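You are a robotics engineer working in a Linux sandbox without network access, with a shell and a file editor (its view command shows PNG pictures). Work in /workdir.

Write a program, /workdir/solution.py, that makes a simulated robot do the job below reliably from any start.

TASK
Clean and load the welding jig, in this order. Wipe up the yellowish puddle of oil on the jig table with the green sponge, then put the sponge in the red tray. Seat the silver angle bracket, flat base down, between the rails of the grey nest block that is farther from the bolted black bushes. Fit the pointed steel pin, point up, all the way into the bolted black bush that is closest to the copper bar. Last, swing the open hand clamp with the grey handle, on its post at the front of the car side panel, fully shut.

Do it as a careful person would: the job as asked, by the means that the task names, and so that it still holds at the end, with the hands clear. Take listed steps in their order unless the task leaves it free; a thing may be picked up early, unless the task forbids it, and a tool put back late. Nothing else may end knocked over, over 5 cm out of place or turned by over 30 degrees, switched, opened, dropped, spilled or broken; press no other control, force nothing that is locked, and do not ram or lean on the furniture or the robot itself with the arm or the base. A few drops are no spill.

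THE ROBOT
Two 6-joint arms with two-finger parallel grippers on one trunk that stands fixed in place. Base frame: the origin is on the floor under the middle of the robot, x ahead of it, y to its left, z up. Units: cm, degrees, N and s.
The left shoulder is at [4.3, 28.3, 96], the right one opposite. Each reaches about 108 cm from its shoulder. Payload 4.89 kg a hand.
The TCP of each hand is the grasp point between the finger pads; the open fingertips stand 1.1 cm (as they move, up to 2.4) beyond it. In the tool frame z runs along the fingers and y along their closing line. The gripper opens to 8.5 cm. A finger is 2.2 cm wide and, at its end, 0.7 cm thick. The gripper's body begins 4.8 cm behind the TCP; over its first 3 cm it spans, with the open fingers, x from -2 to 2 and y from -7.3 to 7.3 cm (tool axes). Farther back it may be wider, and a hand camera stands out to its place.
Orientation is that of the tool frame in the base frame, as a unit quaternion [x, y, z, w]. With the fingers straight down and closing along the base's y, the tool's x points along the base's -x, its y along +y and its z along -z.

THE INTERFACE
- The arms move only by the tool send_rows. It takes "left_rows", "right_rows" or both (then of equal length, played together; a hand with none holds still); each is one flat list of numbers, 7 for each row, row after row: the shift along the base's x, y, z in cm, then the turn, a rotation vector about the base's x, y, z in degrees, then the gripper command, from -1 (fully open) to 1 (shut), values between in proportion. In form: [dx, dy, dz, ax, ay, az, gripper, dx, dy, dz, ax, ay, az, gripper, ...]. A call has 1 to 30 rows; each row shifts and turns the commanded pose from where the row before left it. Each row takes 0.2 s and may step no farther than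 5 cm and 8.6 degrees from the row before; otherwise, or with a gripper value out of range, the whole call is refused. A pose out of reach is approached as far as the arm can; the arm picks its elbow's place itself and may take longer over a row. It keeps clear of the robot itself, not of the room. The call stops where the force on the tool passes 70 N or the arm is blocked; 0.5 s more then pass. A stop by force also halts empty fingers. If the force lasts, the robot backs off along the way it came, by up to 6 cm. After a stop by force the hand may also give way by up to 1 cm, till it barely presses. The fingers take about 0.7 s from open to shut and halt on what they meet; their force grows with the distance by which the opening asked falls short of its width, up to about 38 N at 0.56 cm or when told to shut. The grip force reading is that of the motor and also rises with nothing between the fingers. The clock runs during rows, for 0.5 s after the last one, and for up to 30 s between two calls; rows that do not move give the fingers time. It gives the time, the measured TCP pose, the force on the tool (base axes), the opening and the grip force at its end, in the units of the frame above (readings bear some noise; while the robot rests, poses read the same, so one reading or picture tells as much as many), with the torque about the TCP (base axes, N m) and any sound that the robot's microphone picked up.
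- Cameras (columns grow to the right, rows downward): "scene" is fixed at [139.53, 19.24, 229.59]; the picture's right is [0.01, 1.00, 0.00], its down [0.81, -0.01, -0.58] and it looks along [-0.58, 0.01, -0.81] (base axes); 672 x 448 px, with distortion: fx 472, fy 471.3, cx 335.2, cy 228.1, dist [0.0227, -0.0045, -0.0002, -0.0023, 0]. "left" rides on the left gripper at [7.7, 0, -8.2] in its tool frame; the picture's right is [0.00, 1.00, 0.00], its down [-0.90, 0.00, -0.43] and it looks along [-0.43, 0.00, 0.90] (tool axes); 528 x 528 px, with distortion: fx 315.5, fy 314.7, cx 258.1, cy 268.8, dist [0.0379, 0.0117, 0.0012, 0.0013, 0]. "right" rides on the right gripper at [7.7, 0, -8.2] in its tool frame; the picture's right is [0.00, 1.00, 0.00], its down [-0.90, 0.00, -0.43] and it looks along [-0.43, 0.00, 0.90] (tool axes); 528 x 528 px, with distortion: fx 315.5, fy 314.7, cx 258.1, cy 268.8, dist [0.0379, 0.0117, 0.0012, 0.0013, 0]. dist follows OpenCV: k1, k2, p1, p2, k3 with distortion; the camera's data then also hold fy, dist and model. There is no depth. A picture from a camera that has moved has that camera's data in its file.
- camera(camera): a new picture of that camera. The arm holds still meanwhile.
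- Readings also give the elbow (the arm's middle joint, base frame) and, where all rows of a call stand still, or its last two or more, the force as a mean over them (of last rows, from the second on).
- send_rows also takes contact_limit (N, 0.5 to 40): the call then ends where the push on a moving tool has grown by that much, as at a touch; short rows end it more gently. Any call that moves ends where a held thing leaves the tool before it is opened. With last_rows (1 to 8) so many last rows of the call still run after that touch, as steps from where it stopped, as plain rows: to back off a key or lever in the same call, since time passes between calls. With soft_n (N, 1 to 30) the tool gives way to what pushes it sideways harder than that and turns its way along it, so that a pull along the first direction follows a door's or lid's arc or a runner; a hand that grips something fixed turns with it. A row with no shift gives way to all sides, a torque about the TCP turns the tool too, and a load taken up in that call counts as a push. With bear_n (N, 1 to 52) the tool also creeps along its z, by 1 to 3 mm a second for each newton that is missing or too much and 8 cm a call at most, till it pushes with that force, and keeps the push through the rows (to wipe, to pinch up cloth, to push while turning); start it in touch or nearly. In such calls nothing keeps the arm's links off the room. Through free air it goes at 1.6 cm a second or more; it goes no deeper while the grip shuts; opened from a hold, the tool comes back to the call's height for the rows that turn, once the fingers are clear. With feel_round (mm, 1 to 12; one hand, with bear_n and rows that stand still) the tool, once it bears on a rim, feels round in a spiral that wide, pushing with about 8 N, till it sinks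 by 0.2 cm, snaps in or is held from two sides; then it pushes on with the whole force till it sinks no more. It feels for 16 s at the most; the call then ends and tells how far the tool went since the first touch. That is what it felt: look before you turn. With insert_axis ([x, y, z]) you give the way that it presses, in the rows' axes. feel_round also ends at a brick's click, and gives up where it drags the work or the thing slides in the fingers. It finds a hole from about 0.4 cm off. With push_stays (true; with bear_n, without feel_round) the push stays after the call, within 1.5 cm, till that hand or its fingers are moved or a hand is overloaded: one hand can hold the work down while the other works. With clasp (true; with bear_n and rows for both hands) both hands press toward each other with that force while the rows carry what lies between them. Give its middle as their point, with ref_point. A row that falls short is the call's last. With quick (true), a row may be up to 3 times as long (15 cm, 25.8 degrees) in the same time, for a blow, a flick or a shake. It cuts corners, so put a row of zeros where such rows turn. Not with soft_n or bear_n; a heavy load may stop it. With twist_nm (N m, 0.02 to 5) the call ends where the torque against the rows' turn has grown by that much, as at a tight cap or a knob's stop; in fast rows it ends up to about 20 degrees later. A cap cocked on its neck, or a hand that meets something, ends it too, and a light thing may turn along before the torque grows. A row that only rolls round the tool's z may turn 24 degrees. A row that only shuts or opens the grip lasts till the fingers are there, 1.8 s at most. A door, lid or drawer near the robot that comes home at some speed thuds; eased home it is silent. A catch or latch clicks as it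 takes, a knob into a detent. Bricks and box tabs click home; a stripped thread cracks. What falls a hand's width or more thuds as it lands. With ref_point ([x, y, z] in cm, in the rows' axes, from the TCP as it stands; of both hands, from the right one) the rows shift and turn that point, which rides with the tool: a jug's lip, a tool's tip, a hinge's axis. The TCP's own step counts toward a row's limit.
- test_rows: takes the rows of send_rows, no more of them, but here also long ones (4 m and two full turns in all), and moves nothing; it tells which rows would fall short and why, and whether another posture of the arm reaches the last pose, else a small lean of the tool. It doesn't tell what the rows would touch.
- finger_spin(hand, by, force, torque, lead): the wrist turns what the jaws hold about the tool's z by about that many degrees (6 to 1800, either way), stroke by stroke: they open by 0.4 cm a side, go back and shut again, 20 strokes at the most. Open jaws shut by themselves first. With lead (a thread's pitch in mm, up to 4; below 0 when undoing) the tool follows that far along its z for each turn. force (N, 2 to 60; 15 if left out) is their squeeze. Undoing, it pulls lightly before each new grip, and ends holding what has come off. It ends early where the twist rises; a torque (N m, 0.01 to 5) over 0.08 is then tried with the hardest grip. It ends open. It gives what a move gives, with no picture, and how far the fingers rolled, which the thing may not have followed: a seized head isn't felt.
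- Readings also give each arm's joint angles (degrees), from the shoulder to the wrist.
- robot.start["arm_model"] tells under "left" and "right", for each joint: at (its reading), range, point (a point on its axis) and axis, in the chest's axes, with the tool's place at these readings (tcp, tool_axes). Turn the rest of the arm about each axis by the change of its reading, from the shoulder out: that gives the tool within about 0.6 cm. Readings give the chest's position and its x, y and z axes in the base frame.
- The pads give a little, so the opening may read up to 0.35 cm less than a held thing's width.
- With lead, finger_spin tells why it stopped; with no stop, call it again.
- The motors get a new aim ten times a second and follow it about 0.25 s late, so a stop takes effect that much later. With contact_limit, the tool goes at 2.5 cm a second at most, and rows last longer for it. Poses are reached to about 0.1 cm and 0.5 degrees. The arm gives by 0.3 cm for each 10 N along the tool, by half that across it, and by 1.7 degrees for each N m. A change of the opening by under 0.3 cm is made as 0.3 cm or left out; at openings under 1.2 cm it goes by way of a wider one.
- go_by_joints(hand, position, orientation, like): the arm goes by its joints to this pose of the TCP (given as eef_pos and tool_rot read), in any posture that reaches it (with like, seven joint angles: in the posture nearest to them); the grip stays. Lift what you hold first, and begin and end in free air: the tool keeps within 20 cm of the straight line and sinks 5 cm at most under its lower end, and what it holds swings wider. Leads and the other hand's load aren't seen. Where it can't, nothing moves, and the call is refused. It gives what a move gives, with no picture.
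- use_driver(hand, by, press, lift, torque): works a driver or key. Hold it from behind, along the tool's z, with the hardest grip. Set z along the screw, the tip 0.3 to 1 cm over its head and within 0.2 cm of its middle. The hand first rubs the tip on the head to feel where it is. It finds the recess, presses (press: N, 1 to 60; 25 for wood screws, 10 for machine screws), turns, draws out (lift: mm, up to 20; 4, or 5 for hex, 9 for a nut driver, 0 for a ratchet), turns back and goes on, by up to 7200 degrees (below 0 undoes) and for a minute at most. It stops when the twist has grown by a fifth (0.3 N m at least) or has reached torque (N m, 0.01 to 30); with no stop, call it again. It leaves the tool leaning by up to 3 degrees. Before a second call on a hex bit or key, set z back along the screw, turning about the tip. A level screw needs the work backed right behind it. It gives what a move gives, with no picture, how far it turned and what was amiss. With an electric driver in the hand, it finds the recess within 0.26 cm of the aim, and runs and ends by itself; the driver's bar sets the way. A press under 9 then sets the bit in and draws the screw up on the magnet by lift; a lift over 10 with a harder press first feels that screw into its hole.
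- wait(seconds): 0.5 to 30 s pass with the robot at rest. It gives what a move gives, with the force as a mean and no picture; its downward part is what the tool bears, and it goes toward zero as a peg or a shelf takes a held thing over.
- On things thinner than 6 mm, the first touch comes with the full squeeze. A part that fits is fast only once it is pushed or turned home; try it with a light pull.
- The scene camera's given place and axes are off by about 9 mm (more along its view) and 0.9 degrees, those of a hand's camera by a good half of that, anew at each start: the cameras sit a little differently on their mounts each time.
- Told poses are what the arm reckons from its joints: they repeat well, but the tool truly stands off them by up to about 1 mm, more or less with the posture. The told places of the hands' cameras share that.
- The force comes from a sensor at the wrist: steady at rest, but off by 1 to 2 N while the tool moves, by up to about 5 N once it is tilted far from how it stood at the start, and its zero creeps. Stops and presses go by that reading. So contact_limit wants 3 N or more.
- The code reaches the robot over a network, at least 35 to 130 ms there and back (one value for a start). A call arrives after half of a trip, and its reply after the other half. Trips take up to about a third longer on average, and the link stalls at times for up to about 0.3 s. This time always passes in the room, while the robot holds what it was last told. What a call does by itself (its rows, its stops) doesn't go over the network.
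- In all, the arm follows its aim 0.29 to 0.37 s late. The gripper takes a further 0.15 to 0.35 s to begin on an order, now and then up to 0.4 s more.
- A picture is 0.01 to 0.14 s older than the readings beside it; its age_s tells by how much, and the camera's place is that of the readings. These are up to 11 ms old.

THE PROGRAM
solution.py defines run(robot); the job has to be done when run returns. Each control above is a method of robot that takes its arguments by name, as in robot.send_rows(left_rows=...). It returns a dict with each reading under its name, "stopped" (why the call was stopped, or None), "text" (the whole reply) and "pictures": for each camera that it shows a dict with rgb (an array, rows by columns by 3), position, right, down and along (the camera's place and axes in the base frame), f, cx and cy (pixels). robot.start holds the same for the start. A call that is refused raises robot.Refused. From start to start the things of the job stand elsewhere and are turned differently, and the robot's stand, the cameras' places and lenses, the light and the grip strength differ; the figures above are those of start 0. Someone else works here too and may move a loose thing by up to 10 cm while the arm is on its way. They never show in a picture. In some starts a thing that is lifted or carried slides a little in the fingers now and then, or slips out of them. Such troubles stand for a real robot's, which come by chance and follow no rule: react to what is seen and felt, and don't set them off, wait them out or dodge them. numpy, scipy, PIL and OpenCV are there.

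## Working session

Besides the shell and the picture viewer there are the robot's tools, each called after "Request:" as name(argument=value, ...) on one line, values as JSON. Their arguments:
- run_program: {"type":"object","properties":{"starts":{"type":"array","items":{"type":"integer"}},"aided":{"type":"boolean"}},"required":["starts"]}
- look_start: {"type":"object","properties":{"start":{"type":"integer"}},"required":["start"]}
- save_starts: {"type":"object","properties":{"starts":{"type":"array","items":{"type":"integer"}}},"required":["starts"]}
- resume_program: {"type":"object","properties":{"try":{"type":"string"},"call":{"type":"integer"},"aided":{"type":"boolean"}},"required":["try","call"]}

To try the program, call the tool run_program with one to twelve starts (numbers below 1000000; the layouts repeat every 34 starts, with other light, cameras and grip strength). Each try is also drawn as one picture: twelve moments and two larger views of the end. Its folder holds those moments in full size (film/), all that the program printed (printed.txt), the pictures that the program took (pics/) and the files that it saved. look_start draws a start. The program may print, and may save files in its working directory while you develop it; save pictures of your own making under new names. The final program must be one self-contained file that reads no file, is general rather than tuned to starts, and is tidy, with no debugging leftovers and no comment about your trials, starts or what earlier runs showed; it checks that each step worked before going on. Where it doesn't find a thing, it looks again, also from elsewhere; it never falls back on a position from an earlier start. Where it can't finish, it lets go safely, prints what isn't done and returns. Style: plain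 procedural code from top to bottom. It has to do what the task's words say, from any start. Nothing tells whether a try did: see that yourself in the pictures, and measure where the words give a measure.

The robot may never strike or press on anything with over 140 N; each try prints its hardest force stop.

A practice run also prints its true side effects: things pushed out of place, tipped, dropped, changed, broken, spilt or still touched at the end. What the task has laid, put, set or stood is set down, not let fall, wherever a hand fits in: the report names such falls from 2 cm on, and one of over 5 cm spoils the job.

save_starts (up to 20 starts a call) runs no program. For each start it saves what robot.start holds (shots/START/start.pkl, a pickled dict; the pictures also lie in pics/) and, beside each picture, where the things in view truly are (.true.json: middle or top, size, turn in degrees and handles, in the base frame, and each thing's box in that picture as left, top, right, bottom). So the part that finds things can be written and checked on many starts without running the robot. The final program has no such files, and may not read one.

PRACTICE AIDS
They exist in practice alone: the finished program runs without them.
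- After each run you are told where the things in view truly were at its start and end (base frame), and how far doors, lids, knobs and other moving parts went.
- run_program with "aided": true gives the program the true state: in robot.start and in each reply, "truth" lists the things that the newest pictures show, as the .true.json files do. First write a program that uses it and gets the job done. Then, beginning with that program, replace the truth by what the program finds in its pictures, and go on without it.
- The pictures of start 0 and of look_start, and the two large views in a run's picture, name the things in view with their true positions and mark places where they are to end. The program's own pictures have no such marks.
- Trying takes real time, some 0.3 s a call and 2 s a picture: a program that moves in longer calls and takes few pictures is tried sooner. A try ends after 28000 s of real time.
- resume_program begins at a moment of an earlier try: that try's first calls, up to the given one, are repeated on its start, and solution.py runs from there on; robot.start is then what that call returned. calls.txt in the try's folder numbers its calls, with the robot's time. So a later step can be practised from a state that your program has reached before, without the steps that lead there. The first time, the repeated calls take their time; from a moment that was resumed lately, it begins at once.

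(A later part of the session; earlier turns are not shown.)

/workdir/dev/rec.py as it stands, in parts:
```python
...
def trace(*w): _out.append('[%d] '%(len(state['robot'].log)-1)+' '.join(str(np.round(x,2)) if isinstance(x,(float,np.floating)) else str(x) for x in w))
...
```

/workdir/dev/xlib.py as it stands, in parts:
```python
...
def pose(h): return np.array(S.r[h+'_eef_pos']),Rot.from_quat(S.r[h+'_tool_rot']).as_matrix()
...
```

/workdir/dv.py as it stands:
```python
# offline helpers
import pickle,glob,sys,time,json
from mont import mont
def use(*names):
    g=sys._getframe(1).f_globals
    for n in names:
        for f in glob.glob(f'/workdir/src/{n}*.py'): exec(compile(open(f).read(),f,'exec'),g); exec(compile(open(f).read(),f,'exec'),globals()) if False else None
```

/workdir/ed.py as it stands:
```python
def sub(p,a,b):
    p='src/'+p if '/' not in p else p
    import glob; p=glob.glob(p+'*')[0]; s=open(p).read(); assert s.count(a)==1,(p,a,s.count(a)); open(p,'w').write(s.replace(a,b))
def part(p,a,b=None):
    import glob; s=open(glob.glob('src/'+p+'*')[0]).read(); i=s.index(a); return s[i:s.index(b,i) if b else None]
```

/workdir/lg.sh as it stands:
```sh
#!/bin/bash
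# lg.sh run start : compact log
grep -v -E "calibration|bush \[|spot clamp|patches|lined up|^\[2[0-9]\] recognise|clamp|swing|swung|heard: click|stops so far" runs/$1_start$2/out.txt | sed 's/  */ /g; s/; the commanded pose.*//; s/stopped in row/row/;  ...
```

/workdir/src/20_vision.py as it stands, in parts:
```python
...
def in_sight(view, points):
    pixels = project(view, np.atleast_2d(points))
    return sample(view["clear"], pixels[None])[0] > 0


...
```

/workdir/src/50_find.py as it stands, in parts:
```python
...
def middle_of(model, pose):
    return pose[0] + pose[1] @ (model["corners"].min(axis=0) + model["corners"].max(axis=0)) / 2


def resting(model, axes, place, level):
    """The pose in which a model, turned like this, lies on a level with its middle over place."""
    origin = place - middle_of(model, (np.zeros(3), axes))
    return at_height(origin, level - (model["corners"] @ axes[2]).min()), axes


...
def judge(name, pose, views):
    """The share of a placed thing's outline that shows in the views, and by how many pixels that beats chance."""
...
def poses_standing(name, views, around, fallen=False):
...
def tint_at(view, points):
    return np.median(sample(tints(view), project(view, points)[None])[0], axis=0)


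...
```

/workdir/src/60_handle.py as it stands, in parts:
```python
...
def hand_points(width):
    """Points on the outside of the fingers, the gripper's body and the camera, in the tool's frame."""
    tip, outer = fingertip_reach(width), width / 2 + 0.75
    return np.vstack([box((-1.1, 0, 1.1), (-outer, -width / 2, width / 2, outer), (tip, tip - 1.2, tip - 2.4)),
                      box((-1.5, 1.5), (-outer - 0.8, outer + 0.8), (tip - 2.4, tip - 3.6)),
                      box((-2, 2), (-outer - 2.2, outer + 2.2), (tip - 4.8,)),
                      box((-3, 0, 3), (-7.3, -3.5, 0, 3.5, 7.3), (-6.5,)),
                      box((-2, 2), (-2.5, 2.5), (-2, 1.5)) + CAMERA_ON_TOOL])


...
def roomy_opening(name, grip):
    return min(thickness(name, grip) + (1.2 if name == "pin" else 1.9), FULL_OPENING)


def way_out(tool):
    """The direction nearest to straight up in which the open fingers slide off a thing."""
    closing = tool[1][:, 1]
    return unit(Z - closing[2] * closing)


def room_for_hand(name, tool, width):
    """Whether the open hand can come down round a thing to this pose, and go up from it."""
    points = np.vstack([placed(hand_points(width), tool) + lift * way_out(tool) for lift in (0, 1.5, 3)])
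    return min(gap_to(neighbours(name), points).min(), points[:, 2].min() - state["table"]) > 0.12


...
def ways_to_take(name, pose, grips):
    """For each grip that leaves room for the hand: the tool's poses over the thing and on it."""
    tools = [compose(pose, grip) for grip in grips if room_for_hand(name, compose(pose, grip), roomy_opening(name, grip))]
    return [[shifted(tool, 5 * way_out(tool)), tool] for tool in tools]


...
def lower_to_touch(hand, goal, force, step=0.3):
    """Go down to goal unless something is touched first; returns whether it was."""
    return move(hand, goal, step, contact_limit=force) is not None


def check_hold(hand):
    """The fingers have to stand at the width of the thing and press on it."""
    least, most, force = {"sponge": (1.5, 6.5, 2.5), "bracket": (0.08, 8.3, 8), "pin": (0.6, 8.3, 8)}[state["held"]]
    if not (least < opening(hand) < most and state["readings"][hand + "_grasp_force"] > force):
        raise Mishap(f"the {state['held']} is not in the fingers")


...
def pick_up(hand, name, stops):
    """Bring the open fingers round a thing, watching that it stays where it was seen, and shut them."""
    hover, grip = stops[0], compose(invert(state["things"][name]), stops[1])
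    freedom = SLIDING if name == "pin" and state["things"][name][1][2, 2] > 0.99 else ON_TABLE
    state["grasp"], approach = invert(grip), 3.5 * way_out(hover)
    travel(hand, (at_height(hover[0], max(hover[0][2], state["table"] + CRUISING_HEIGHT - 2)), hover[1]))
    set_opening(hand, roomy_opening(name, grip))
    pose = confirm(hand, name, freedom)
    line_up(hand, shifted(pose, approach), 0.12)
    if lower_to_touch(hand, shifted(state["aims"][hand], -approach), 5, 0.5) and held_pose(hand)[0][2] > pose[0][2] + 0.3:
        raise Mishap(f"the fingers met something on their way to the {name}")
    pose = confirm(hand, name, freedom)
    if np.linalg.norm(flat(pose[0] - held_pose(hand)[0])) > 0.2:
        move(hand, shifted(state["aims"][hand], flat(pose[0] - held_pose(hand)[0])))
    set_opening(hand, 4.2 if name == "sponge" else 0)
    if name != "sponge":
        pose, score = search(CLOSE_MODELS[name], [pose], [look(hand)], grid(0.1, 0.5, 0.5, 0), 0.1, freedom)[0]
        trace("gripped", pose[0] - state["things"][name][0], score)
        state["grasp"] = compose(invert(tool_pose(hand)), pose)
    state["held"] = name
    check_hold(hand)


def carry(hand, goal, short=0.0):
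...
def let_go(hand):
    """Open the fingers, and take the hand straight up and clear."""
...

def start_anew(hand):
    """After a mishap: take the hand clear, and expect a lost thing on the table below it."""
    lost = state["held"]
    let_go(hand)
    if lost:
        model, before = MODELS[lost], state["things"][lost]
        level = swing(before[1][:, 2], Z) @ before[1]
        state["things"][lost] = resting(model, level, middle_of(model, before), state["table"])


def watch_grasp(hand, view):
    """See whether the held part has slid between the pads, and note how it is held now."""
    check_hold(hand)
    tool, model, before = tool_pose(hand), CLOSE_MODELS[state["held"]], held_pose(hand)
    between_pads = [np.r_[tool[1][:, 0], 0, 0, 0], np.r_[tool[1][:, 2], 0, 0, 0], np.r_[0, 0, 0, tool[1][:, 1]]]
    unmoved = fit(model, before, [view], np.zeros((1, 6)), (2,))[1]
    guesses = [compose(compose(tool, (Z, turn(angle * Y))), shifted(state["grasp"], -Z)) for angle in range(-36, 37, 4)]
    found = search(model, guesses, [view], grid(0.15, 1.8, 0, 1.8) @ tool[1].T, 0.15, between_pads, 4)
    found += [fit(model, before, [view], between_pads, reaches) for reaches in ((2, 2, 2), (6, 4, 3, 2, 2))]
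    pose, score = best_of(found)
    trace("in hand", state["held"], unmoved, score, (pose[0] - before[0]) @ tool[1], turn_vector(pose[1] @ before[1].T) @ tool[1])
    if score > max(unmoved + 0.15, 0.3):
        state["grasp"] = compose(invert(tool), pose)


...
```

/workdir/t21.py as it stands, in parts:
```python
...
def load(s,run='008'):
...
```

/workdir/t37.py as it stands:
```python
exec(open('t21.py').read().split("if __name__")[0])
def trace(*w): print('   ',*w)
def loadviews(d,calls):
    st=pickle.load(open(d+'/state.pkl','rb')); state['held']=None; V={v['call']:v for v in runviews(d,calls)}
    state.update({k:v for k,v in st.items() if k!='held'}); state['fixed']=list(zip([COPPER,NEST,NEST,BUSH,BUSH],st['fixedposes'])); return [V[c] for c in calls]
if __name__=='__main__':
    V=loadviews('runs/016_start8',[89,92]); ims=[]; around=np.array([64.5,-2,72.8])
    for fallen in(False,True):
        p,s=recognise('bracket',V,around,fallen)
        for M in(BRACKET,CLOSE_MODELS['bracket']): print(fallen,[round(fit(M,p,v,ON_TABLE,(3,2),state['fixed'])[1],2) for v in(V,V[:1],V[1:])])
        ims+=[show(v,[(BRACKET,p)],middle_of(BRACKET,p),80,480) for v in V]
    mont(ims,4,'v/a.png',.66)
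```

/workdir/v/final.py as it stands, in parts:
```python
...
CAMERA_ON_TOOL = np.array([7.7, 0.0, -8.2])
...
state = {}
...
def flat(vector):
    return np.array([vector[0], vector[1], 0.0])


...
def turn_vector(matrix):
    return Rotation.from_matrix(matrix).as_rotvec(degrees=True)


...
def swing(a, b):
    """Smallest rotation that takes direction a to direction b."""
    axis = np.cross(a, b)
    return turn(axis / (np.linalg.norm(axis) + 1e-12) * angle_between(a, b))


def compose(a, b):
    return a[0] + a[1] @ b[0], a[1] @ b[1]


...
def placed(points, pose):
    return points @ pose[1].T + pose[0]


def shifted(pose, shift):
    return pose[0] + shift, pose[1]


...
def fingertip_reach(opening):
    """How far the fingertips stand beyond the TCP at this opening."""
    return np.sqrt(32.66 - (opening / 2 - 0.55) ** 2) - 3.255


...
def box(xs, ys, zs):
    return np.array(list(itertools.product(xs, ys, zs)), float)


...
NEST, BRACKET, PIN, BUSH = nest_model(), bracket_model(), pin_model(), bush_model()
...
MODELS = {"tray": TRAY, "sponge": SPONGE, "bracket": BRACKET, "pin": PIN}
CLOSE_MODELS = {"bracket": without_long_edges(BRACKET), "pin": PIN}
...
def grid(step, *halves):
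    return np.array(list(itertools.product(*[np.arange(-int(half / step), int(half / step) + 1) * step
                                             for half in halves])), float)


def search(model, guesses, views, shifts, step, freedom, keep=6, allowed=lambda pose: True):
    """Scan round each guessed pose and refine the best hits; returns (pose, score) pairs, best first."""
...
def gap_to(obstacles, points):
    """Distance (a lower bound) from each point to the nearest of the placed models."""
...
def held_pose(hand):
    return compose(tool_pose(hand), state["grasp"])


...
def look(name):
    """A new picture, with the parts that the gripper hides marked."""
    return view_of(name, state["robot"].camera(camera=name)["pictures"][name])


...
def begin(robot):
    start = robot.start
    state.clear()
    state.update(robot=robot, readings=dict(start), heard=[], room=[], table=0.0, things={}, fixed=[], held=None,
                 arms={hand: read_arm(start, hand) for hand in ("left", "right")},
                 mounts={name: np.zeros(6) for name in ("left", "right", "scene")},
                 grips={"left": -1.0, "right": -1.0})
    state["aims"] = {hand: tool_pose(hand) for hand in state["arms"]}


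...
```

View /workdir/v/a.png

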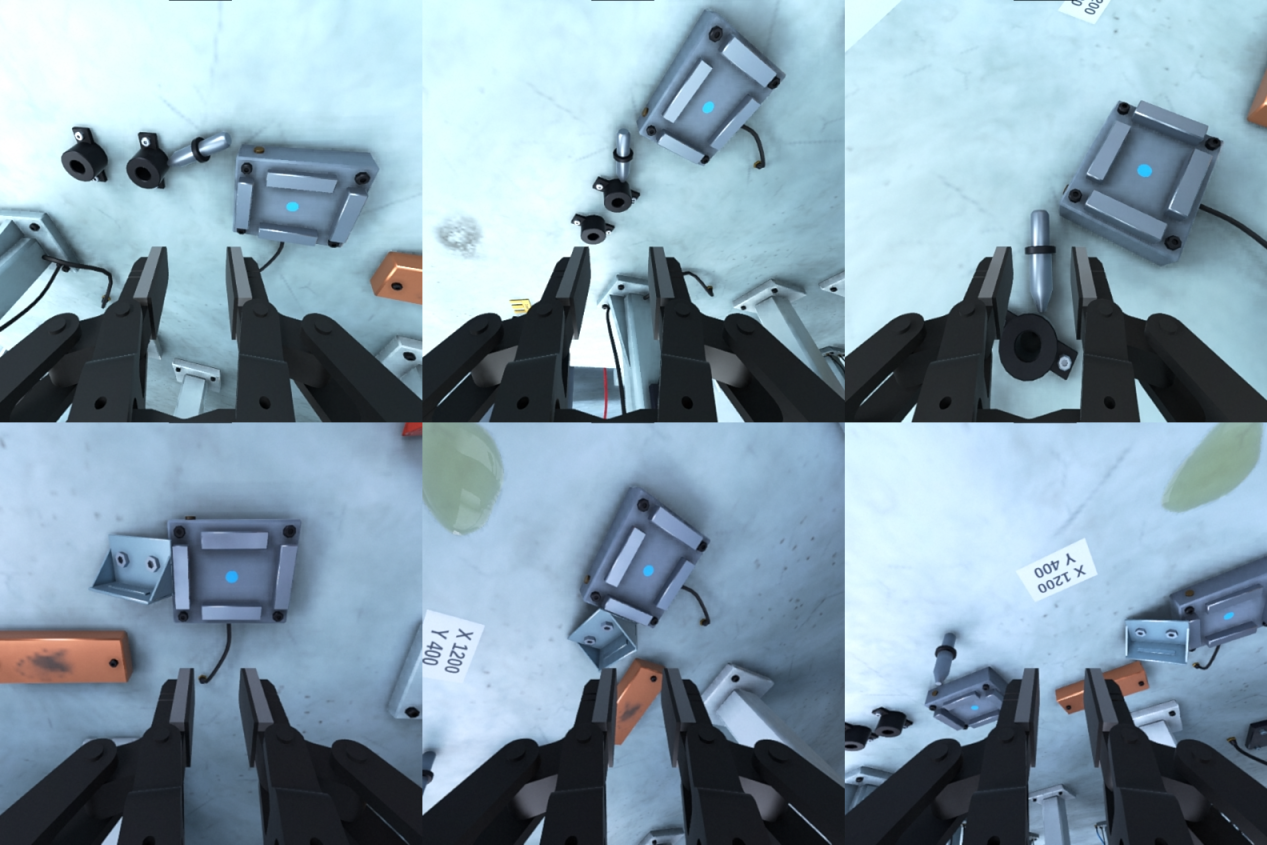

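```bash
cd /workdir && cp -r src src_v4 && cat t21.py | head -40; cat ed.py; cat t22.py; ./lg.sh 019 96 | sed -n '/\[38[0-9]\]/,$p' | head -40
```

```text
from dv import *
use('00','10','11','2','30','40','50','60','65','70','75','80','90'); exec(open('dvv.py').read())
class Fake:
    Refused=Exception
    def test_rows(s,**k): return {'text':''}
def load(s,run='008'):
    d=f'runs/{run}_start{s}'; st=pickle.load(open(d+'/state.pkl','rb')); log=pickle.load(open(d+'/log.pkl','rb'))
    state.clear(); state.update(st); state['robot']=Fake(); state['held']=None
    fp=st['fixedposes']; state['fixed']=list(zip([COPPER,NEST,NEST,BUSH,BUSH],fp))
    nest,bush=fp[1],fp[3]; V=direction(st['back']); U=np.cross(V,Z); O=at_height(nest[0],st['table'])
    state['room']=[(BACK_OF_JIG,(O,turn((st['back']-90)*Z))),(CLAMP_POST,(at_height(O-28*U+11*V,117.5),turn((st['back']-90)*Z)))]
    rd={}
    for n,k,r in log[:60]:
        if n!='test_rows': rd.update(r)
    state['readings']=rd; state['aims']={h:tool_pose(h) for h in('left','right')}
    J=turn((st['back']-90)*Z)
    state['things']=dict(tray=(O-24*U-16*V,J),sponge=(O-24*U-16*V+.3*Z,J),bracket=(O+21*U-11*V,J),pin=(O+35*U-13*V,J))
    state['free places']=[O+21*U-26*V,O+U-18*V]
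    return nest,bush,O,U,V,J
def goto(pose):
    path,e=plan('right',[pose]); j=follow('right',path,joint_angles('right'))[1]
    a=np.array(state['readings']['right_joint angles']); a[state['arms']['right']['moving']]=j; state['readings']['right_joint angles']=a; state['aims']['right']=pose
def desc(name,pose,stops):
    if stops is None: return 'NONE'
    g=compose(invert(pose),stops[1])
    return 'th%.1f lean %d->%d yaw %d->%d ease %d n%d hmax %.1f'%(thickness(name,g),angle_between(stops[1][1][:,2],-Z),angle_between(stops[-1][1][:,2],-Z),heading(-stops[1][1][:,0]),heading(-stops[-1][1][:,0]),plan('right',stops)[1],len(stops),max(s[0][2] for s in stops[2:])-stops[1][0][2])
if __name__=='__main__':
  for s in (0,1,15,24,28,29,32):
    nest,bush,O,U,V,J=load(s)
    goto(looking_pose(state['things']['bracket'][0],tool_turn(state['back']),27,-14))
    t=time.time(); p=state['things']['bracket']; print(s,'bracket',desc('bracket',p,choose_way('right','bracket',p,seats_in(nest))),round(time.time()-t,1))
    state['things']['bracket']=nest
    t=time.time(); p=state['things']['pin']; print(s,'pin    ',desc('pin',p,choose_way('right','pin',p,[(bush[0], turn(yaw * Z)) for yaw in range(0, 360, 30)])),round(time.time()-t,1))
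def sub(p,a,b):
    p='src/'+p if '/' not in p else p
    import glob; p=glob.glob(p+'*')[0]; s=open(p).read(); assert s.count(a)==1,(p,a,s.count(a)); open(p,'w').write(s.replace(a,b))
def part(p,a,b=None):
    import glob; s=open(glob.glob('src/'+p+'*')[0]).read(); i=s.index(a); return s[i:s.index(b,i) if b else None]
exec(open('t21.py').read().split("if __name__")[0])
from multiprocessing import Pool
def way(name,pose,goals):
    state['things'][name]=pose
    stops=choose_way('right',name,pose,goals)
    if stops is not None: return 'direct '+desc(name,pose,stops)
    lying = max([axes for fallen in (False, True) for axes in ways_to_lie(name, fallen)], key=lambda axes: axes[2] @ pose[1][2])
    spares = [resting(MODELS[name], turn(yaw * Z) @ lying, place, state["table"]) for yaw in range(0, 360, 45) for place in state["free places"]]
    spares = (spare for spare in spares if choose_way('right', name, spare, goals))
    stops = choose_way('right', name, pose, list(itertools.islice(spares, 6)))
    return ('spare  ' if stops is not None else 'fail   ')+desc(name,pose,stops)
def job(a):
    s,kind,seed=a; rng=np.random.default_rng(seed); nest,bush,O,U,V,J=load(s); name=kind.split('_')[0]; M=MODELS[name]
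    if name=='pin': state['things']['bracket']=nest
    home=state['things'][name][0]
    while True:
        off=rng.uniform(0,10)*direction(rng.uniform(0,360))
        if kind=='pin_fallen': off=rng.uniform(0,1)*(bush[0]-home)*rng.integers(2)+rng.uniform(2,6)*direction(rng.uniform(0,360))
        R={'pin':np.eye(3),'pin_fallen':turn(rng.uniform(0,360)*Z)@turn(97*Y),'bracket':turn(rng.uniform(-25,25)*Z)@J,'bracket_back':turn(rng.uniform(0,360)*Z)@turn(-90*X)}[kind]
        p=resting(M,R,home+off,state['table'])
        if gap_to(neighbours(name),placed(M['points'],p)).min()>0.05: break
    goto(looking_pose(p[0],tool_turn(state['back'],10),27,-14))
    t=time.time(); r=way(name,p,seats_in(nest) if name=='bracket' else [(bush[0], turn(yaw * Z)) for yaw in range(0, 360, 30)])
    m=middle_of(M,p)-O
    return f"{s} {kind} U{m@U:.0f} V{m@V:.0f} head {heading(p[1][:,2 if name=='pin' else 0])-state['back']:.0f} gap {gap_to(neighbours(name),placed(M['points'],p)).min():.1f} {r} t{time.time()-t:.1f}"
if __name__=='__main__':
    kinds=sys.argv[1].split(','); N=int(sys.argv[2])
    with Pool() as P:
        for kind in kinds:
            R=P.map(job,[(s,kind,1000*s+i) for s in (0,1,15,24,28,29,32) for i in range(N)],1)
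            print(kind,{k:sum(k in r for r in R) for k in('direct','spare','fail')}, 'max t',max(float(r.split(' t')[-1]) for r in R))
            for r in [r for r in R if 'direct' not in r][:25]: print('  ',r)
            open(f'v/{kind}.txt','w').write('\n'.join(R))
[380] MISHAP dropped
[385] TRUTH seen locating pin [ 55.7 -86.4 72.2] -142.0 98
[385] locate pin [ 54.18 -84.94 70.98] 0.0
[388] recognise pin poses_fallen 69 0.54 [ 55.68 -86.43 72.2 ] 97
[389] way pin True lean 45.0 52.0 yaw -62.01 -60.0 1.8 20.6
[392] still pin [-0.12 -0.09 0. ] 0.58
[395] MISHAP the fingers met something on their way to the pin
[400] locate pin [ 53.76 -82.94 72.69] 0.58
[403] recognise pin poses_fallen 79 0.55 [ 55.7 -86.42 72.2 ] 97
[404] way pin True lean 45.0 52.0 yaw -60.59 -60.0 1.8 16.96
[407] still pin [-0.08 -0.08 0. ] 0.61
[410] MISHAP the fingers met something on their way to the pin
[415] locate pin [ 53.75 -82.96 72.69] 0.6
[418] recognise pin poses_fallen 79 0.55 [ 55.7 -86.45 72.2 ] 97
[419] way pin True lean 45.0 52.0 yaw -61.8 -60.0 1.8 19.99
[422] still pin [-0.13 -0.09 0. ] 0.58
[425] MISHAP the fingers met something on their way to the pin
[430] locate pin [ 53.8 -82.93 72.69] 0.6
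[433] recognise pin poses_fallen 79 0.55 [ 55.7 -86.42 72.2 ] 97
[434] way pin True lean 45.0 52.0 yaw -61.13 -60.0 1.8 18.26
[437] still pin [-0.11 -0.09 0. ] 0.61
[441] MISHAP the fingers met something on their way to the pin
[446] locate pin [ 53.8 -82.92 72.69] 0.59
[449] recognise pin poses_fallen 79 0.55 [ 55.71 -86.42 72.2 ] 97
[450] way pin True lean 45.0 52.0 yaw -61.04 -60.0 1.8 17.98
[453] still pin [-0.11 -0.06 0. ] 0.59
[456] MISHAP the fingers met something on their way to the pin
[461] locate pin [ 53.79 -82.94 72.69] 0.58
[464] recognise pin poses_fallen 75 0.53 [ 55.71 -86.45 72.2 ] 97
[465] way pin True lean 45.0 52.0 yaw -61.59 -60.0 1.8 19.36
[468] still pin [-0.11 -0.06 0. ] 0.57
[476] locate pin [ 53.75 -82.94 72.69] 0.59
[479] recognise pin poses_fallen 80 0.55 [ 55.69 -86.43 72.2 ] 97
[480] way pin True lean 45.0 52.0 yaw -61.09 -60.0 1.8 18.3
[483] still pin [-0.06 -0.06 0. ] 0.59
[491] locate pin [ 53.76 -82.9 72.69] 0.57
[494] recognise pin poses_fallen 74 0.53 [ 55.67 -86.41 72.2 ] 97
[495] way pin True lean 45.0 52.0 yaw -62.04 -60.0 1.8 20.8
[498] still pin [-0.1 -0.12 0. ] 0.57
[506] locate pin [ 53.79 -82.95 72.69] 0.58
```

```bash
cd /workdir && cat > t54.py <<'E'
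exec(open('t37.py').read().split("if __name__=='__main__':\n    V=load")[0])
d='runs/019_start96'; V=loadviews(d,[392]); log=pickle.load(open(d+'/log.pkl','rb'))
for c in range(392,396):
    n,k,r=log[c]; print(c,n,r.get('right_eef_pos'),r.get('right_contact_force'),r.get('right_moment'),r.get('right_gripper_width'),r.get('stopped'))
r=log[394][2]; tool=(np.array(r['right_eef_pos']),Rotation.from_quat(r['right_tool_rot']).as_matrix()); w=r['right_gripper_width']
P=hand_points(w); g=gap_to(state['fixed'],placed(P,tool)); print('coarse',g.min(),P[g.argmin()])
tip=fingertip_reach(w)
D=box(np.linspace(-1.1,1.1,5),(-w/2-.75,-w/2,w/2,w/2+.75),tip-np.arange(0,5,.2)); g=gap_to(state['fixed'],placed(D,tool)); print('dense',g.min(),D[g.argmin()],tip)
D=box(np.linspace(-1.4,1.4,5),(-w/2-1.5,-w/2-.3,w/2+.3,w/2+1.5),tip-np.arange(2.2,5.5,.2)); g=gap_to(state['fixed'],placed(D,tool)); print('dense2',g.min(),D[g.argmin()],tip)
E
python3 t54.py
cat > t55.py <<'E'
# true bracket scores and tints in wide views versus false hits
exec(open('t37.py').read().split("if __name__=='__main__':\n    V=load")[0])
import os
for d in sorted(glob.glob('runs/01[1-9]_start*'))[::2]:
    if not os.path.exists(d+'/state.pkl'): continue
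    log=pickle.load(open(d+'/log.pkl','rb')); calls=[i for i,(n,k,r) in enumerate(log) if n=='camera'][:2]
    V=loadviews(d,calls); t=[t['centre'] for v in V for n,t in v['truth'].items() if 'gusset' in n and 'centre' in t]
    out=[]
    for p in poses_standing('bracket',V,None):
        m=middle_of(BRACKET,p); s,e=judge('bracket',p,V)
        v=[v for v in V if in_sight(v,m)[0]]
        out.append((bool(t) and np.linalg.norm(m-t[0])<1.0,round(s,2),round(float(tint_at(v[0],placed(grid(1,3,2,0)+.25*Z,p))[2]),2) if v else None))
    print(d,sorted(out,reverse=True)[:1],[o[1:] for o in sorted(out,reverse=True) if not o[0]][:2])
E
python3 t55.py
```

```text
392 camera None None None None None
393 send_rows [57.53, -88.86, 77.08] [1.4, -1.3, -0.9] [0.26, 0.28, 0.07] 2.99 None
394 send_rows [57.18, -88.9, 77.12] [0.6, -1.8, -1.3] [0.34, 0.22, -0.05] 2.99 None
395 send_rows [57.16, -88.83, 74.31] [0.6, -1.5, 0.0] [0.31, 0.25, -0.02] 2.99 stopped in row 8 (right hand): the force on the tool changed by as much as was asked; the commanded pose now lies on the row's line, as far along as the tool got
coarse 1.5207569642471839 [-1.1  -2.25  1.18]
dense 1.4123586885024175 [-1.1  -1.5   1.38] 2.381219921188313
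dense2 1.9916574095547577 [-1.4  -1.8   0.18] 2.381219921188313
runs/011_start16 [(np.True_, np.float64(0.52), 0.18)] [(0.0, -1.02), (0.0, -1.03)]
runs/011_start30 [(np.True_, np.float64(0.56), 0.03)] [(np.float64(0.36), -0.13), (0.0, -0.54)]
runs/011_start4 [(np.True_, np.float64(0.55), 0.2)] [(0.0, -1.03), (0.0, -1.07)]
runs/011_start58 [(np.True_, np.float64(0.61), 0.18)] [(0.0, -1.04), (0.0, -1.05)]
runs/011_start63 [(np.True_, np.float64(0.55), 0.18)] [(0.0, -1.07), (0.0, -1.08)]Traceback (most recent call last):
  File "/workdir/t55.py", line 9, in <module>
    for p in poses_standing('bracket',V,None):
             ~~~~~~~~~~~~~~^^^^^^^^^^^^^^^^^^
  File "/workdir/src/50_find.py", line 82, in poses_standing
    if max(merits) > 0:
       ~~~^^^^^^^^
ValueError: max() iterable argument is empty
```

```bash
cd /workdir && ls runs/019_start96 runs/019_start96/film | head -40; cat > t54.py <<'E'
exec(open('t37.py').read().split("if __name__=='__main__':\n    V=load")[0])
d='runs/019_start96'; V=loadviews(d,[392]); log=pickle.load(open(d+'/log.pkl','rb'))
print(state['table'],state['back'],[p[0].round(1) for m,p in state['fixed']])
for c in range(393,520):
    n,k,r=log[c]
    if r.get('stopped'):
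        tool=(np.array(r['right_eef_pos']),Rotation.from_quat(r['right_tool_rot']).as_matrix()); w=r['right_gripper_width']
        p=log[c-1][2]; rows=np.reshape(k['right_rows'],(-1,7))
        print(c,p.get('right_eef_pos'),rows[:,2].sum().round(2),len(rows),r.get('right_eef_pos'),r.get('right_contact_force'),r.get('right_moment'),r['stopped'][:18],'low',placed(hand_points(w),tool)[:,2].min().round(2), r['right_joint angles'],r['right_elbow'])
print(tool[1].round(2)); print(r['text'])
E
python3 t54.py
```

```text
runs/019_start96:
calls.txt
film
film.png
log.pkl
out.txt
pics
printed.txt
solution.py
state.pkl

runs/019_start96/film:
00_0s.png
01_26s.png
02_68s.png
03_95s.png
04_146s.png
05_187s.png
06_285s.png
07_351s.png
08_456s.png
09_565s.png
10_731s.png
11_894s.png
70.98484937398091 -0.04012673292928105 [array([ 69.5, -56.5,  71. ]), array([ 59.9, -36. ,  74. ]), array([ 59.9, -76. ,  74. ]), array([ 57.9, -92.1,  71. ]), array([  57.9, -100.1,   71. ])]
395 [57.18, -88.9, 77.12] -3.5 8 [57.16, -88.83, 74.31] [0.6, -1.5, 0.0] [0.31, 0.25, -0.02] stopped in row 8 ( low 71.85 [-54.9, 71.3, 0.0, 35.3, 61.4, 86.3, 3.6] [29.69, -74.52, 109.59]
410 [57.15, -88.88, 77.13] -3.5 8 [57.13, -88.88, 74.33] [0.8, -1.1, -0.9] [0.27, 0.23, 0.02] stopped in row 8 ( low 71.87 [-54.9, 71.1, 0.0, 35.5, 61.7, 86.5, 3.5] [29.68, -74.49, 109.69]
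425 [57.15, -88.88, 77.17] -3.5 8 [57.14, -88.88, 74.32] [1.3, -1.8, 0.6] [0.3, 0.31, 0.01] stopped in row 8 ( low 71.85 [-55.0, 71.0, 0.0, 35.7, 61.9, 86.2, 3.6] [29.6, -74.5, 109.78]
441 [57.06, -88.95, 77.14] -3.5 8 [57.07, -88.94, 74.31] [0.3, -1.3, 0.0] [0.23, 0.18, -0.02] stopped in row 8 ( low 71.85 [-55.0, 71.0, 0.0, 35.8, 62.0, 86.5, 3.6] [29.6, -74.47, 109.78]
456 [57.12, -88.83, 77.15] -3.5 8 [57.14, -88.85, 74.29] [0.2, -1.0, 0.2] [0.25, 0.2, -0.03] stopped in row 8 ( low 71.81 [-55.0, 71.0, 0.0, 35.9, 62.0, 86.3, 3.3] [29.59, -74.49, 109.89]
471 [57.13, -88.79, 77.12] -3.5 8 [57.15, -88.85, 74.28] [0.1, -0.5, 0.2] [0.22, 0.18, -0.03] stopped in row 8 ( low 71.81 [-54.9, 71.0, 0.0, 35.9, 62.0, 86.4, 3.4] [29.69, -74.5, 109.79]
486 [57.08, -88.78, 77.18] -3.5 8 [57.1, -88.77, 74.21] [0.9, -1.3, 0.4] [0.23, 0.24, 0.03] stopped in row 8 ( low 71.74 [-54.9, 70.9, 0.0, 36.3, 62.2, 86.4, 3.1] [29.61, -74.51, 109.89]
501 [57.12, -88.8, 77.17] -3.5 8 [57.12, -88.81, 74.25] [0.6, -1.8, -0.2] [0.34, 0.26, -0.03] stopped in row 8 ( low 71.78 [-54.9, 71.0, 0.0, 35.9, 61.9, 86.3, 3.2] [29.71, -74.48, 109.79]
516 [57.1, -88.8, 77.11] -3.5 8 [57.12, -88.82, 74.27] [1.2, -1.3, -0.8] [0.3, 0.27, 0.02] stopped in row 8 ( low 71.8 [-55.0, 71.1, 0.0, 35.8, 61.8, 86.1, 3.4] [29.59, -74.51, 109.79]
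[[-0.35  0.87 -0.35]
 [ 0.61  0.5   0.62]
 [ 0.71  0.01 -0.7 ]]
every row is in reach
```

View /workdir/runs/019_start96/film.png

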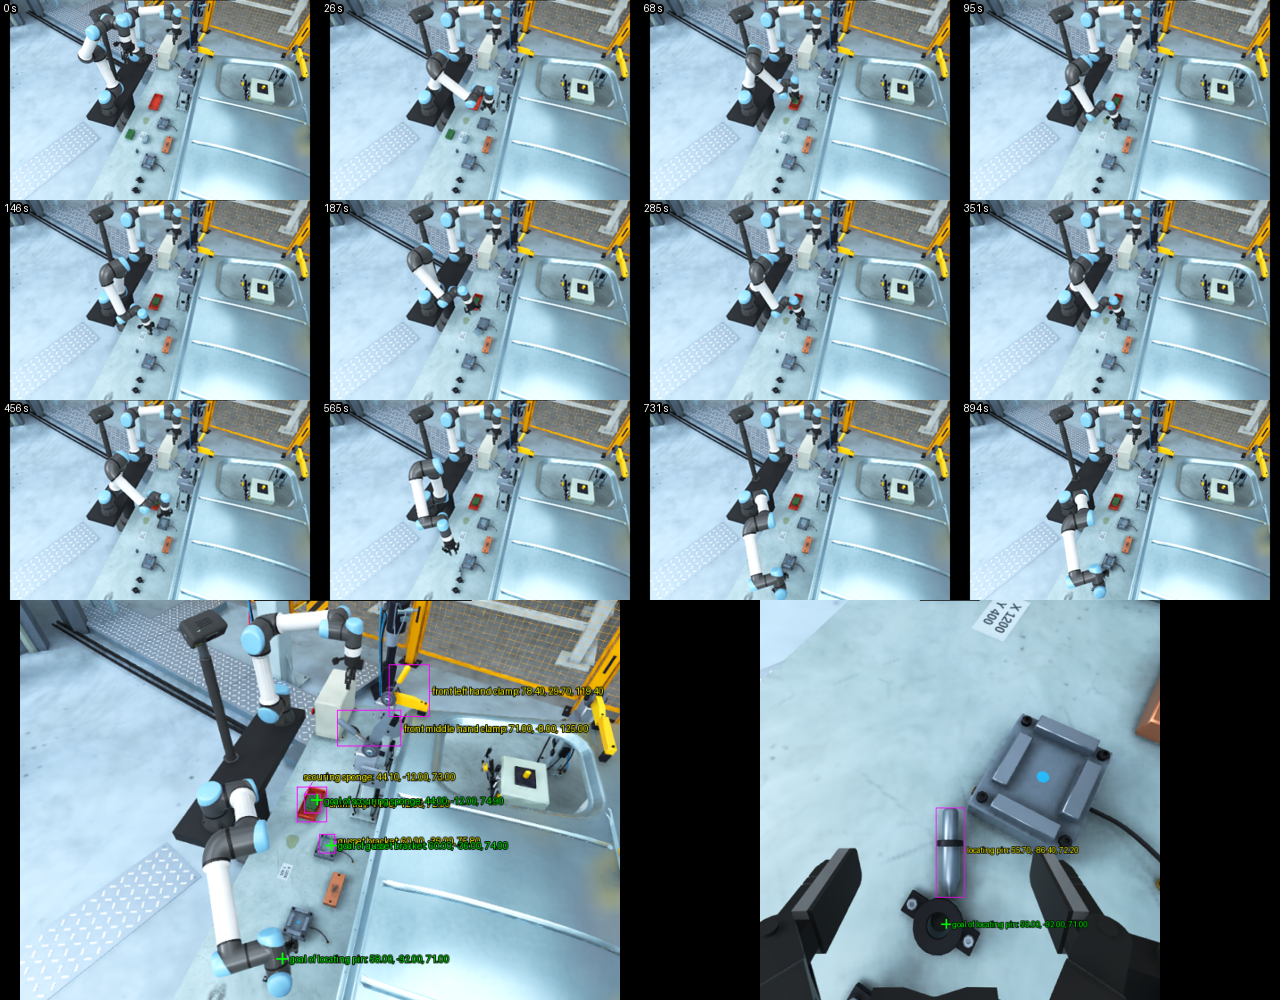

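```bash
cd /workdir && cat > t54.py <<'E'
exec(open('t37.py').read().split("if __name__=='__main__':\n    V=load")[0])
d='runs/019_start96'; V=loadviews(d,[392]); log=pickle.load(open(d+'/log.pkl','rb'))
r=log[395][2]; tool=(np.array(r['right_eef_pos']),Rotation.from_quat(r['right_tool_rot']).as_matrix()); w=r['right_gripper_width']
P=hand_points(w); g=gap_to(state['fixed'],placed(P,tool)); print('coarse',g.min(),P[g.argmin()])
tip=fingertip_reach(w)
D=box(np.linspace(-1.1,1.1,5),(-w/2-.75,-w/2,w/2,w/2+.75),tip-np.arange(0,5,.2)); g=gap_to(state['fixed'],placed(D,tool)); print('dense',g.min(),D[g.argmin()],tip)
D=box(np.linspace(-1.4,1.4,5),(-w/2-1.5,-w/2-.3,w/2+.3,w/2+1.5),tip-np.arange(2.2,5.5,.2)); g=gap_to(state['fixed'],placed(D,tool)); print('dense2',g.min(),D[g.argmin()],tip)
D=box(np.linspace(-1.95,1.95,5),(-w/2-1.5,-w/2-.3,w/2+.3,w/2+1.5),tip-np.arange(4,5.5,.2)); g=gap_to(state['fixed'],placed(D,tool)); print('dense3',g.min(),D[g.argmin()],tip)
E
python3 t54.py
sed -i "s/    out=\[\]/    out=[]\n    if not V or 'strip' not in state: continue/; s/V=loadviews(d,calls); t=/\n    try: V=loadviews(d,calls); assert len(V)==2\n    except Exception: continue\n    t=/" t55.py; python3 t55.py | sed 's/np.float64//g; s/np.//g'
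```

```text
coarse 0.45575500491760135 [-1.5  -3.04 -1.22]
dense 0.07158062729073311 [-1.1  -1.5  -0.62] 2.381219921188313
dense2 -0.0946236272228731 [-1.4  -1.8  -0.82] 2.381219921188313
dense3 0.07758860038499904 [-1.95 -1.8  -1.62] 2.381219921188313
runs/011_start16 [(True_, (0.52), 0.18)] [(0.0, -1.02), (0.0, -1.03)]
runs/011_start30 [(True_, (0.56), 0.03)] [((0.36), -0.13), (0.0, -0.54)]
runs/011_start4 [(True_, (0.55), 0.2)] [(0.0, -1.03), (0.0, -1.07)]
runs/011_start58 [(True_, (0.61), 0.18)] [(0.0, -1.04), (0.0, -1.05)]
runs/011_start63 [(True_, (0.55), 0.18)] [(0.0, -1.07), (0.0, -1.08)]
runs/014_start5 [(True_, (0.51), 0.26)] [((0.35), -0.32), (0.0, -1.08)]
runs/015_start5 [(True_, (0.5), 0.27)] [((0.35), -0.31), (0.0, -1.08)]
runs/016_start17 [(True_, (0.48), 0.24)] [(0.0, -0.55), (0.0, -1.07)]
runs/016_start30 [(True_, (0.56), 0.03)] [((0.37), -0.11), (0.0, -0.54)]
runs/016_start8 [(True_, (0.5), 0.21)] [((0.4), -0.6), ((0.32), 0.09)]
runs/017_start32 [(True_, (0.47), 0.2)] [(0.0, -0.49), (0.0, -1.08)]
runs/018_start34 [(True_, (0.6), 0.09)] [(0.0, -1.05), (0.0, -1.05)]
runs/018_start49 [(True_, (0.56), 0.18)] [(0.0, -1.1), (0.0, -1.1)]
runs/018_start67 [(True_, (0.55), 0.22)] [(0.0, -1.02), (0.0, -1.04)]
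runs/019_start35 [(True_, (0.48), 0.23)] [(0.0, -1.02), (0.0, -1.04)]
runs/019_start96 [(True_, (0.54), 0.14)] [((0.36), -0.32), ((0.22), 0.13)]
```

```bash
cd /workdir && python3 - <<'E'
from ed import *
sub('60',part('60','    return np.vstack([box((-1.1, 0, 1.1), (-outer','                      box((-3, 0, 3)'),
'''    half = np.vstack([box((-1.1, 0, 1.1), (width / 2, outer), tip - np.arange(0, 4, 0.8)),
                      box((-1.5, 1.5), (width / 2 + 0.3, outer + 0.8), tip - np.arange(2.4, 4.5, 0.8)),
                      box((-2, 2), (width / 2, outer + 0.7, outer + 2.2), (tip - 4.8,)),
''')
sub('60','''                      box((-3, 0, 3), (-7.3, -3.5, 0, 3.5, 7.3), (-6.5,)),
                      box((-2, 2), (-2.5, 2.5), (-2, 1.5)) + CAMERA_ON_TOOL])
''','''                      box((-3, 0, 3), (0, 3.5, 7.3), (-6.5,)),
                      box((-2, 2), (2.5,), (-2, 1.5)) + CAMERA_ON_TOOL])
    return np.vstack([half, half * (1, -1, 1)])
''')
sub('60','''    tools = [compose(pose, grip) for grip in grips if room_for_hand(name, compose(pose, grip), roomy_opening(name, grip))]
    return [[shifted(tool, 5 * way_out(tool)), tool] for tool in tools]
''','''    takes = []
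    for grip in grips:
        tool = compose(pose, grip)
        blocked = any(np.linalg.norm(tool[0] - place) < 1 and np.linalg.norm(turn_vector(tool[1] @ axes.T)) < 8
                      for place, axes in state["blocked"])
        if not blocked and room_for_hand(name, tool, roomy_opening(name, grip)):
            takes.append([shifted(tool, 5 * way_out(tool)), tool])
    return takes
''')
sub('60','''    if lower_to_touch(hand, shifted(state["aims"][hand], -approach), 5, 0.5) and held_pose(hand)[0][2] > pose[0][2] + 0.3:
''','''    touched = lower_to_touch(hand, shifted(state["aims"][hand], -approach), 5, 0.5)
    if touched and held_pose(hand)[0][2] > pose[0][2] + 0.3:
        state["blocked"].append(stops[1])
''')
sub('60','''        pose, score = search(CLOSE_MODELS[name], [pose], [look(hand)], grid(0.1, 0.5, 0.5, 0), 0.1, freedom)[0]
        trace("gripped", pose[0] - state["things"][name][0], score)
''','''        pose = search(CLOSE_MODELS[name], [pose], [look(hand)], grid(0.1, 0.5, 0.5, 0), 0.1, freedom)[0][0]
        trace("gripped", pose[0] - state["things"][name][0])
''')
sub('60','''    state["held"] = name
    check_hold(hand)
''','''    state["held"] = name
    check_hold(hand)
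    state["blocked"] = []
''')
sub('60',part('60','def start_anew','def watch_grasp'),'''def start_anew(hand):
    """After a mishap: take the hand clear, and expect a lost thing on the table, a little way back."""
    lost = state["held"]
    came_from = state["things"].get(lost)
    let_go(hand)
    if lost:
        model, last = MODELS[lost], state["things"][lost]
        way_back = flat(came_from[0] - last[0])
        place = middle_of(model, last) + way_back * 3 / max(np.linalg.norm(way_back), 3)
        state["things"][lost] = resting(model, swing(last[1][:, 2], Z) @ last[1], place, state["table"])


''')
sub('90','''things={}, fixed=[], held=None,
''','''things={}, fixed=[], held=None,
                 blocked=[],
''')
E
sed -i "s/state\['robot'\]=Fake(); state\['held'\]=None/state['robot']=Fake(); state['held']=None; state['blocked']=[]/" t21.py
python3 t21.py; python3 t22.py pin_fallen 12
```

```text
0 bracket th8.0 lean 14->14 yaw 44->45 ease 48 n16 hmax 5.4 0.3
0 pin     th1.8 lean 39->40 yaw -116->-131 ease 33 n16 hmax 5.4 0.2
1 bracket th8.0 lean 14->14 yaw 44->44 ease 52 n16 hmax 5.4 0.3
1 pin     th1.8 lean 39->39 yaw -121->-136 ease 32 n16 hmax 5.4 0.2
15 bracket th8.0 lean 14->14 yaw 45->45 ease 50 n16 hmax 5.4 0.3
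15 pin     th1.8 lean 39->39 yaw -120->-105 ease 21 n16 hmax 5.4 0.2
24 bracket th8.0 lean 14->14 yaw 45->44 ease 32 n16 hmax 5.4 0.3
24 pin     th1.8 lean 39->39 yaw -115->-130 ease 32 n16 hmax 5.4 0.3
28 bracket th8.0 lean 14->14 yaw 0->0 ease 24 n16 hmax 5.4 0.3
28 pin     th1.8 lean 40->40 yaw 179->179 ease 20 n16 hmax 5.4 0.3
29 bracket th8.0 lean 14->14 yaw 45->45 ease 35 n16 hmax 5.4 0.3
29 pin     th1.8 lean 40->40 yaw -119->-134 ease 24 n16 hmax 5.4 0.3
32 bracket th8.0 lean 14->14 yaw 45->45 ease 36 n16 hmax 5.4 0.3
32 pin     th1.8 lean 39->39 yaw -97->-142 ease 15 n16 hmax 5.4 1.5
pin_fallen {'direct': 64, 'spare': 15, 'fail': 5} max t 47.9
   0 pin_fallen U50 V-5 head 127 gap 1.1 spare  th1.8 lean 29->29 yaw -7->-90 ease 32 n23 hmax 5.3 t16.3
   0 pin_fallen U51 V-2 head -116 gap 0.2 spare  th1.8 lean 9->9 yaw 108->-135 ease 5 n39 hmax 5.3 t27.4
   0 pin_fallen U44 V-7 head 102 gap 0.9 spare  th8.1 lean 0->0 yaw 57->0 ease 41 n19 hmax 5.3 t17.3
   0 pin_fallen U52 V0 head -157 gap 0.1 fail   NONE t23.3
   0 pin_fallen U50 V-6 head -20 gap 2.3 spare  th1.8 lean 0->0 yaw 25->45 ease 20 n22 hmax 5.4 t18.9
   1 pin_fallen U52 V1 head 132 gap 0.9 fail   NONE t5.7
   24 pin_fallen U40 V-10 head -11 gap 1.0 spare  th1.8 lean 0->0 yaw 34->45 ease 34 n17 hmax 5.2 t22.4
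   24 pin_fallen U42 V-7 head -70 gap 0.1 spare  th1.8 lean 0->0 yaw 154->-180 ease 22 n19 hmax 5.4 t13.1
   24 pin_fallen U47 V-9 head 11 gap 0.4 spare  th1.8 lean 0->0 yaw -124->-89 ease 17 n21 hmax 5.3 t17.1
   29 pin_fallen U52 V-4 head -143 gap 0.9 fail   NONE t5.5
   29 pin_fallen U34 V-9 head 27 gap 1.1 spare  th1.8 lean 0->0 yaw -108->-90 ease 32 n15 hmax 5.3 t20.6
   29 pin_fallen U36 V-9 head -38 gap 0.9 spare  th1.8 lean 0->0 yaw 6->0 ease 30 n16 hmax 5.3 t20.9
   29 pin_fallen U37 V-12 head -59 gap 4.2 spare  th1.8 lean 9->9 yaw 166->-180 ease 22 n23 hmax 1.2 t23.9
   29 pin_fallen U44 V-8 head 52 gap 0.1 spare  th1.8 lean 0->0 yaw -82->-90 ease 18 n19 hmax 5.3 t18.9
   29 pin_fallen U53 V-6 head -178 gap 0.5 fail   NONE t4.9
   29 pin_fallen U49 V-9 head -24 gap 2.7 spare  th1.8 lean 24->24 yaw 20->0 ease 36 n21 hmax 5.2 t19.1
   32 pin_fallen U33 V-19 head -40 gap 10.2 spare  th1.8 lean 0->0 yaw 5->0 ease 55 n11 hmax 1.2 t43.9
   32 pin_fallen U50 V-6 head -186 gap 2.5 fail   NONE t47.9
   32 pin_fallen U48 V-3 head 19 gap 0.9 spare  th1.8 lean 24->24 yaw 63->44 ease 18 n23 hmax 5.4 t33.3
   32 pin_fallen U49 V-4 head -15 gap 1.5 spare  th1.8 lean 24->24 yaw -149->-135 ease 17 n22 hmax 5.4 t34.9
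```

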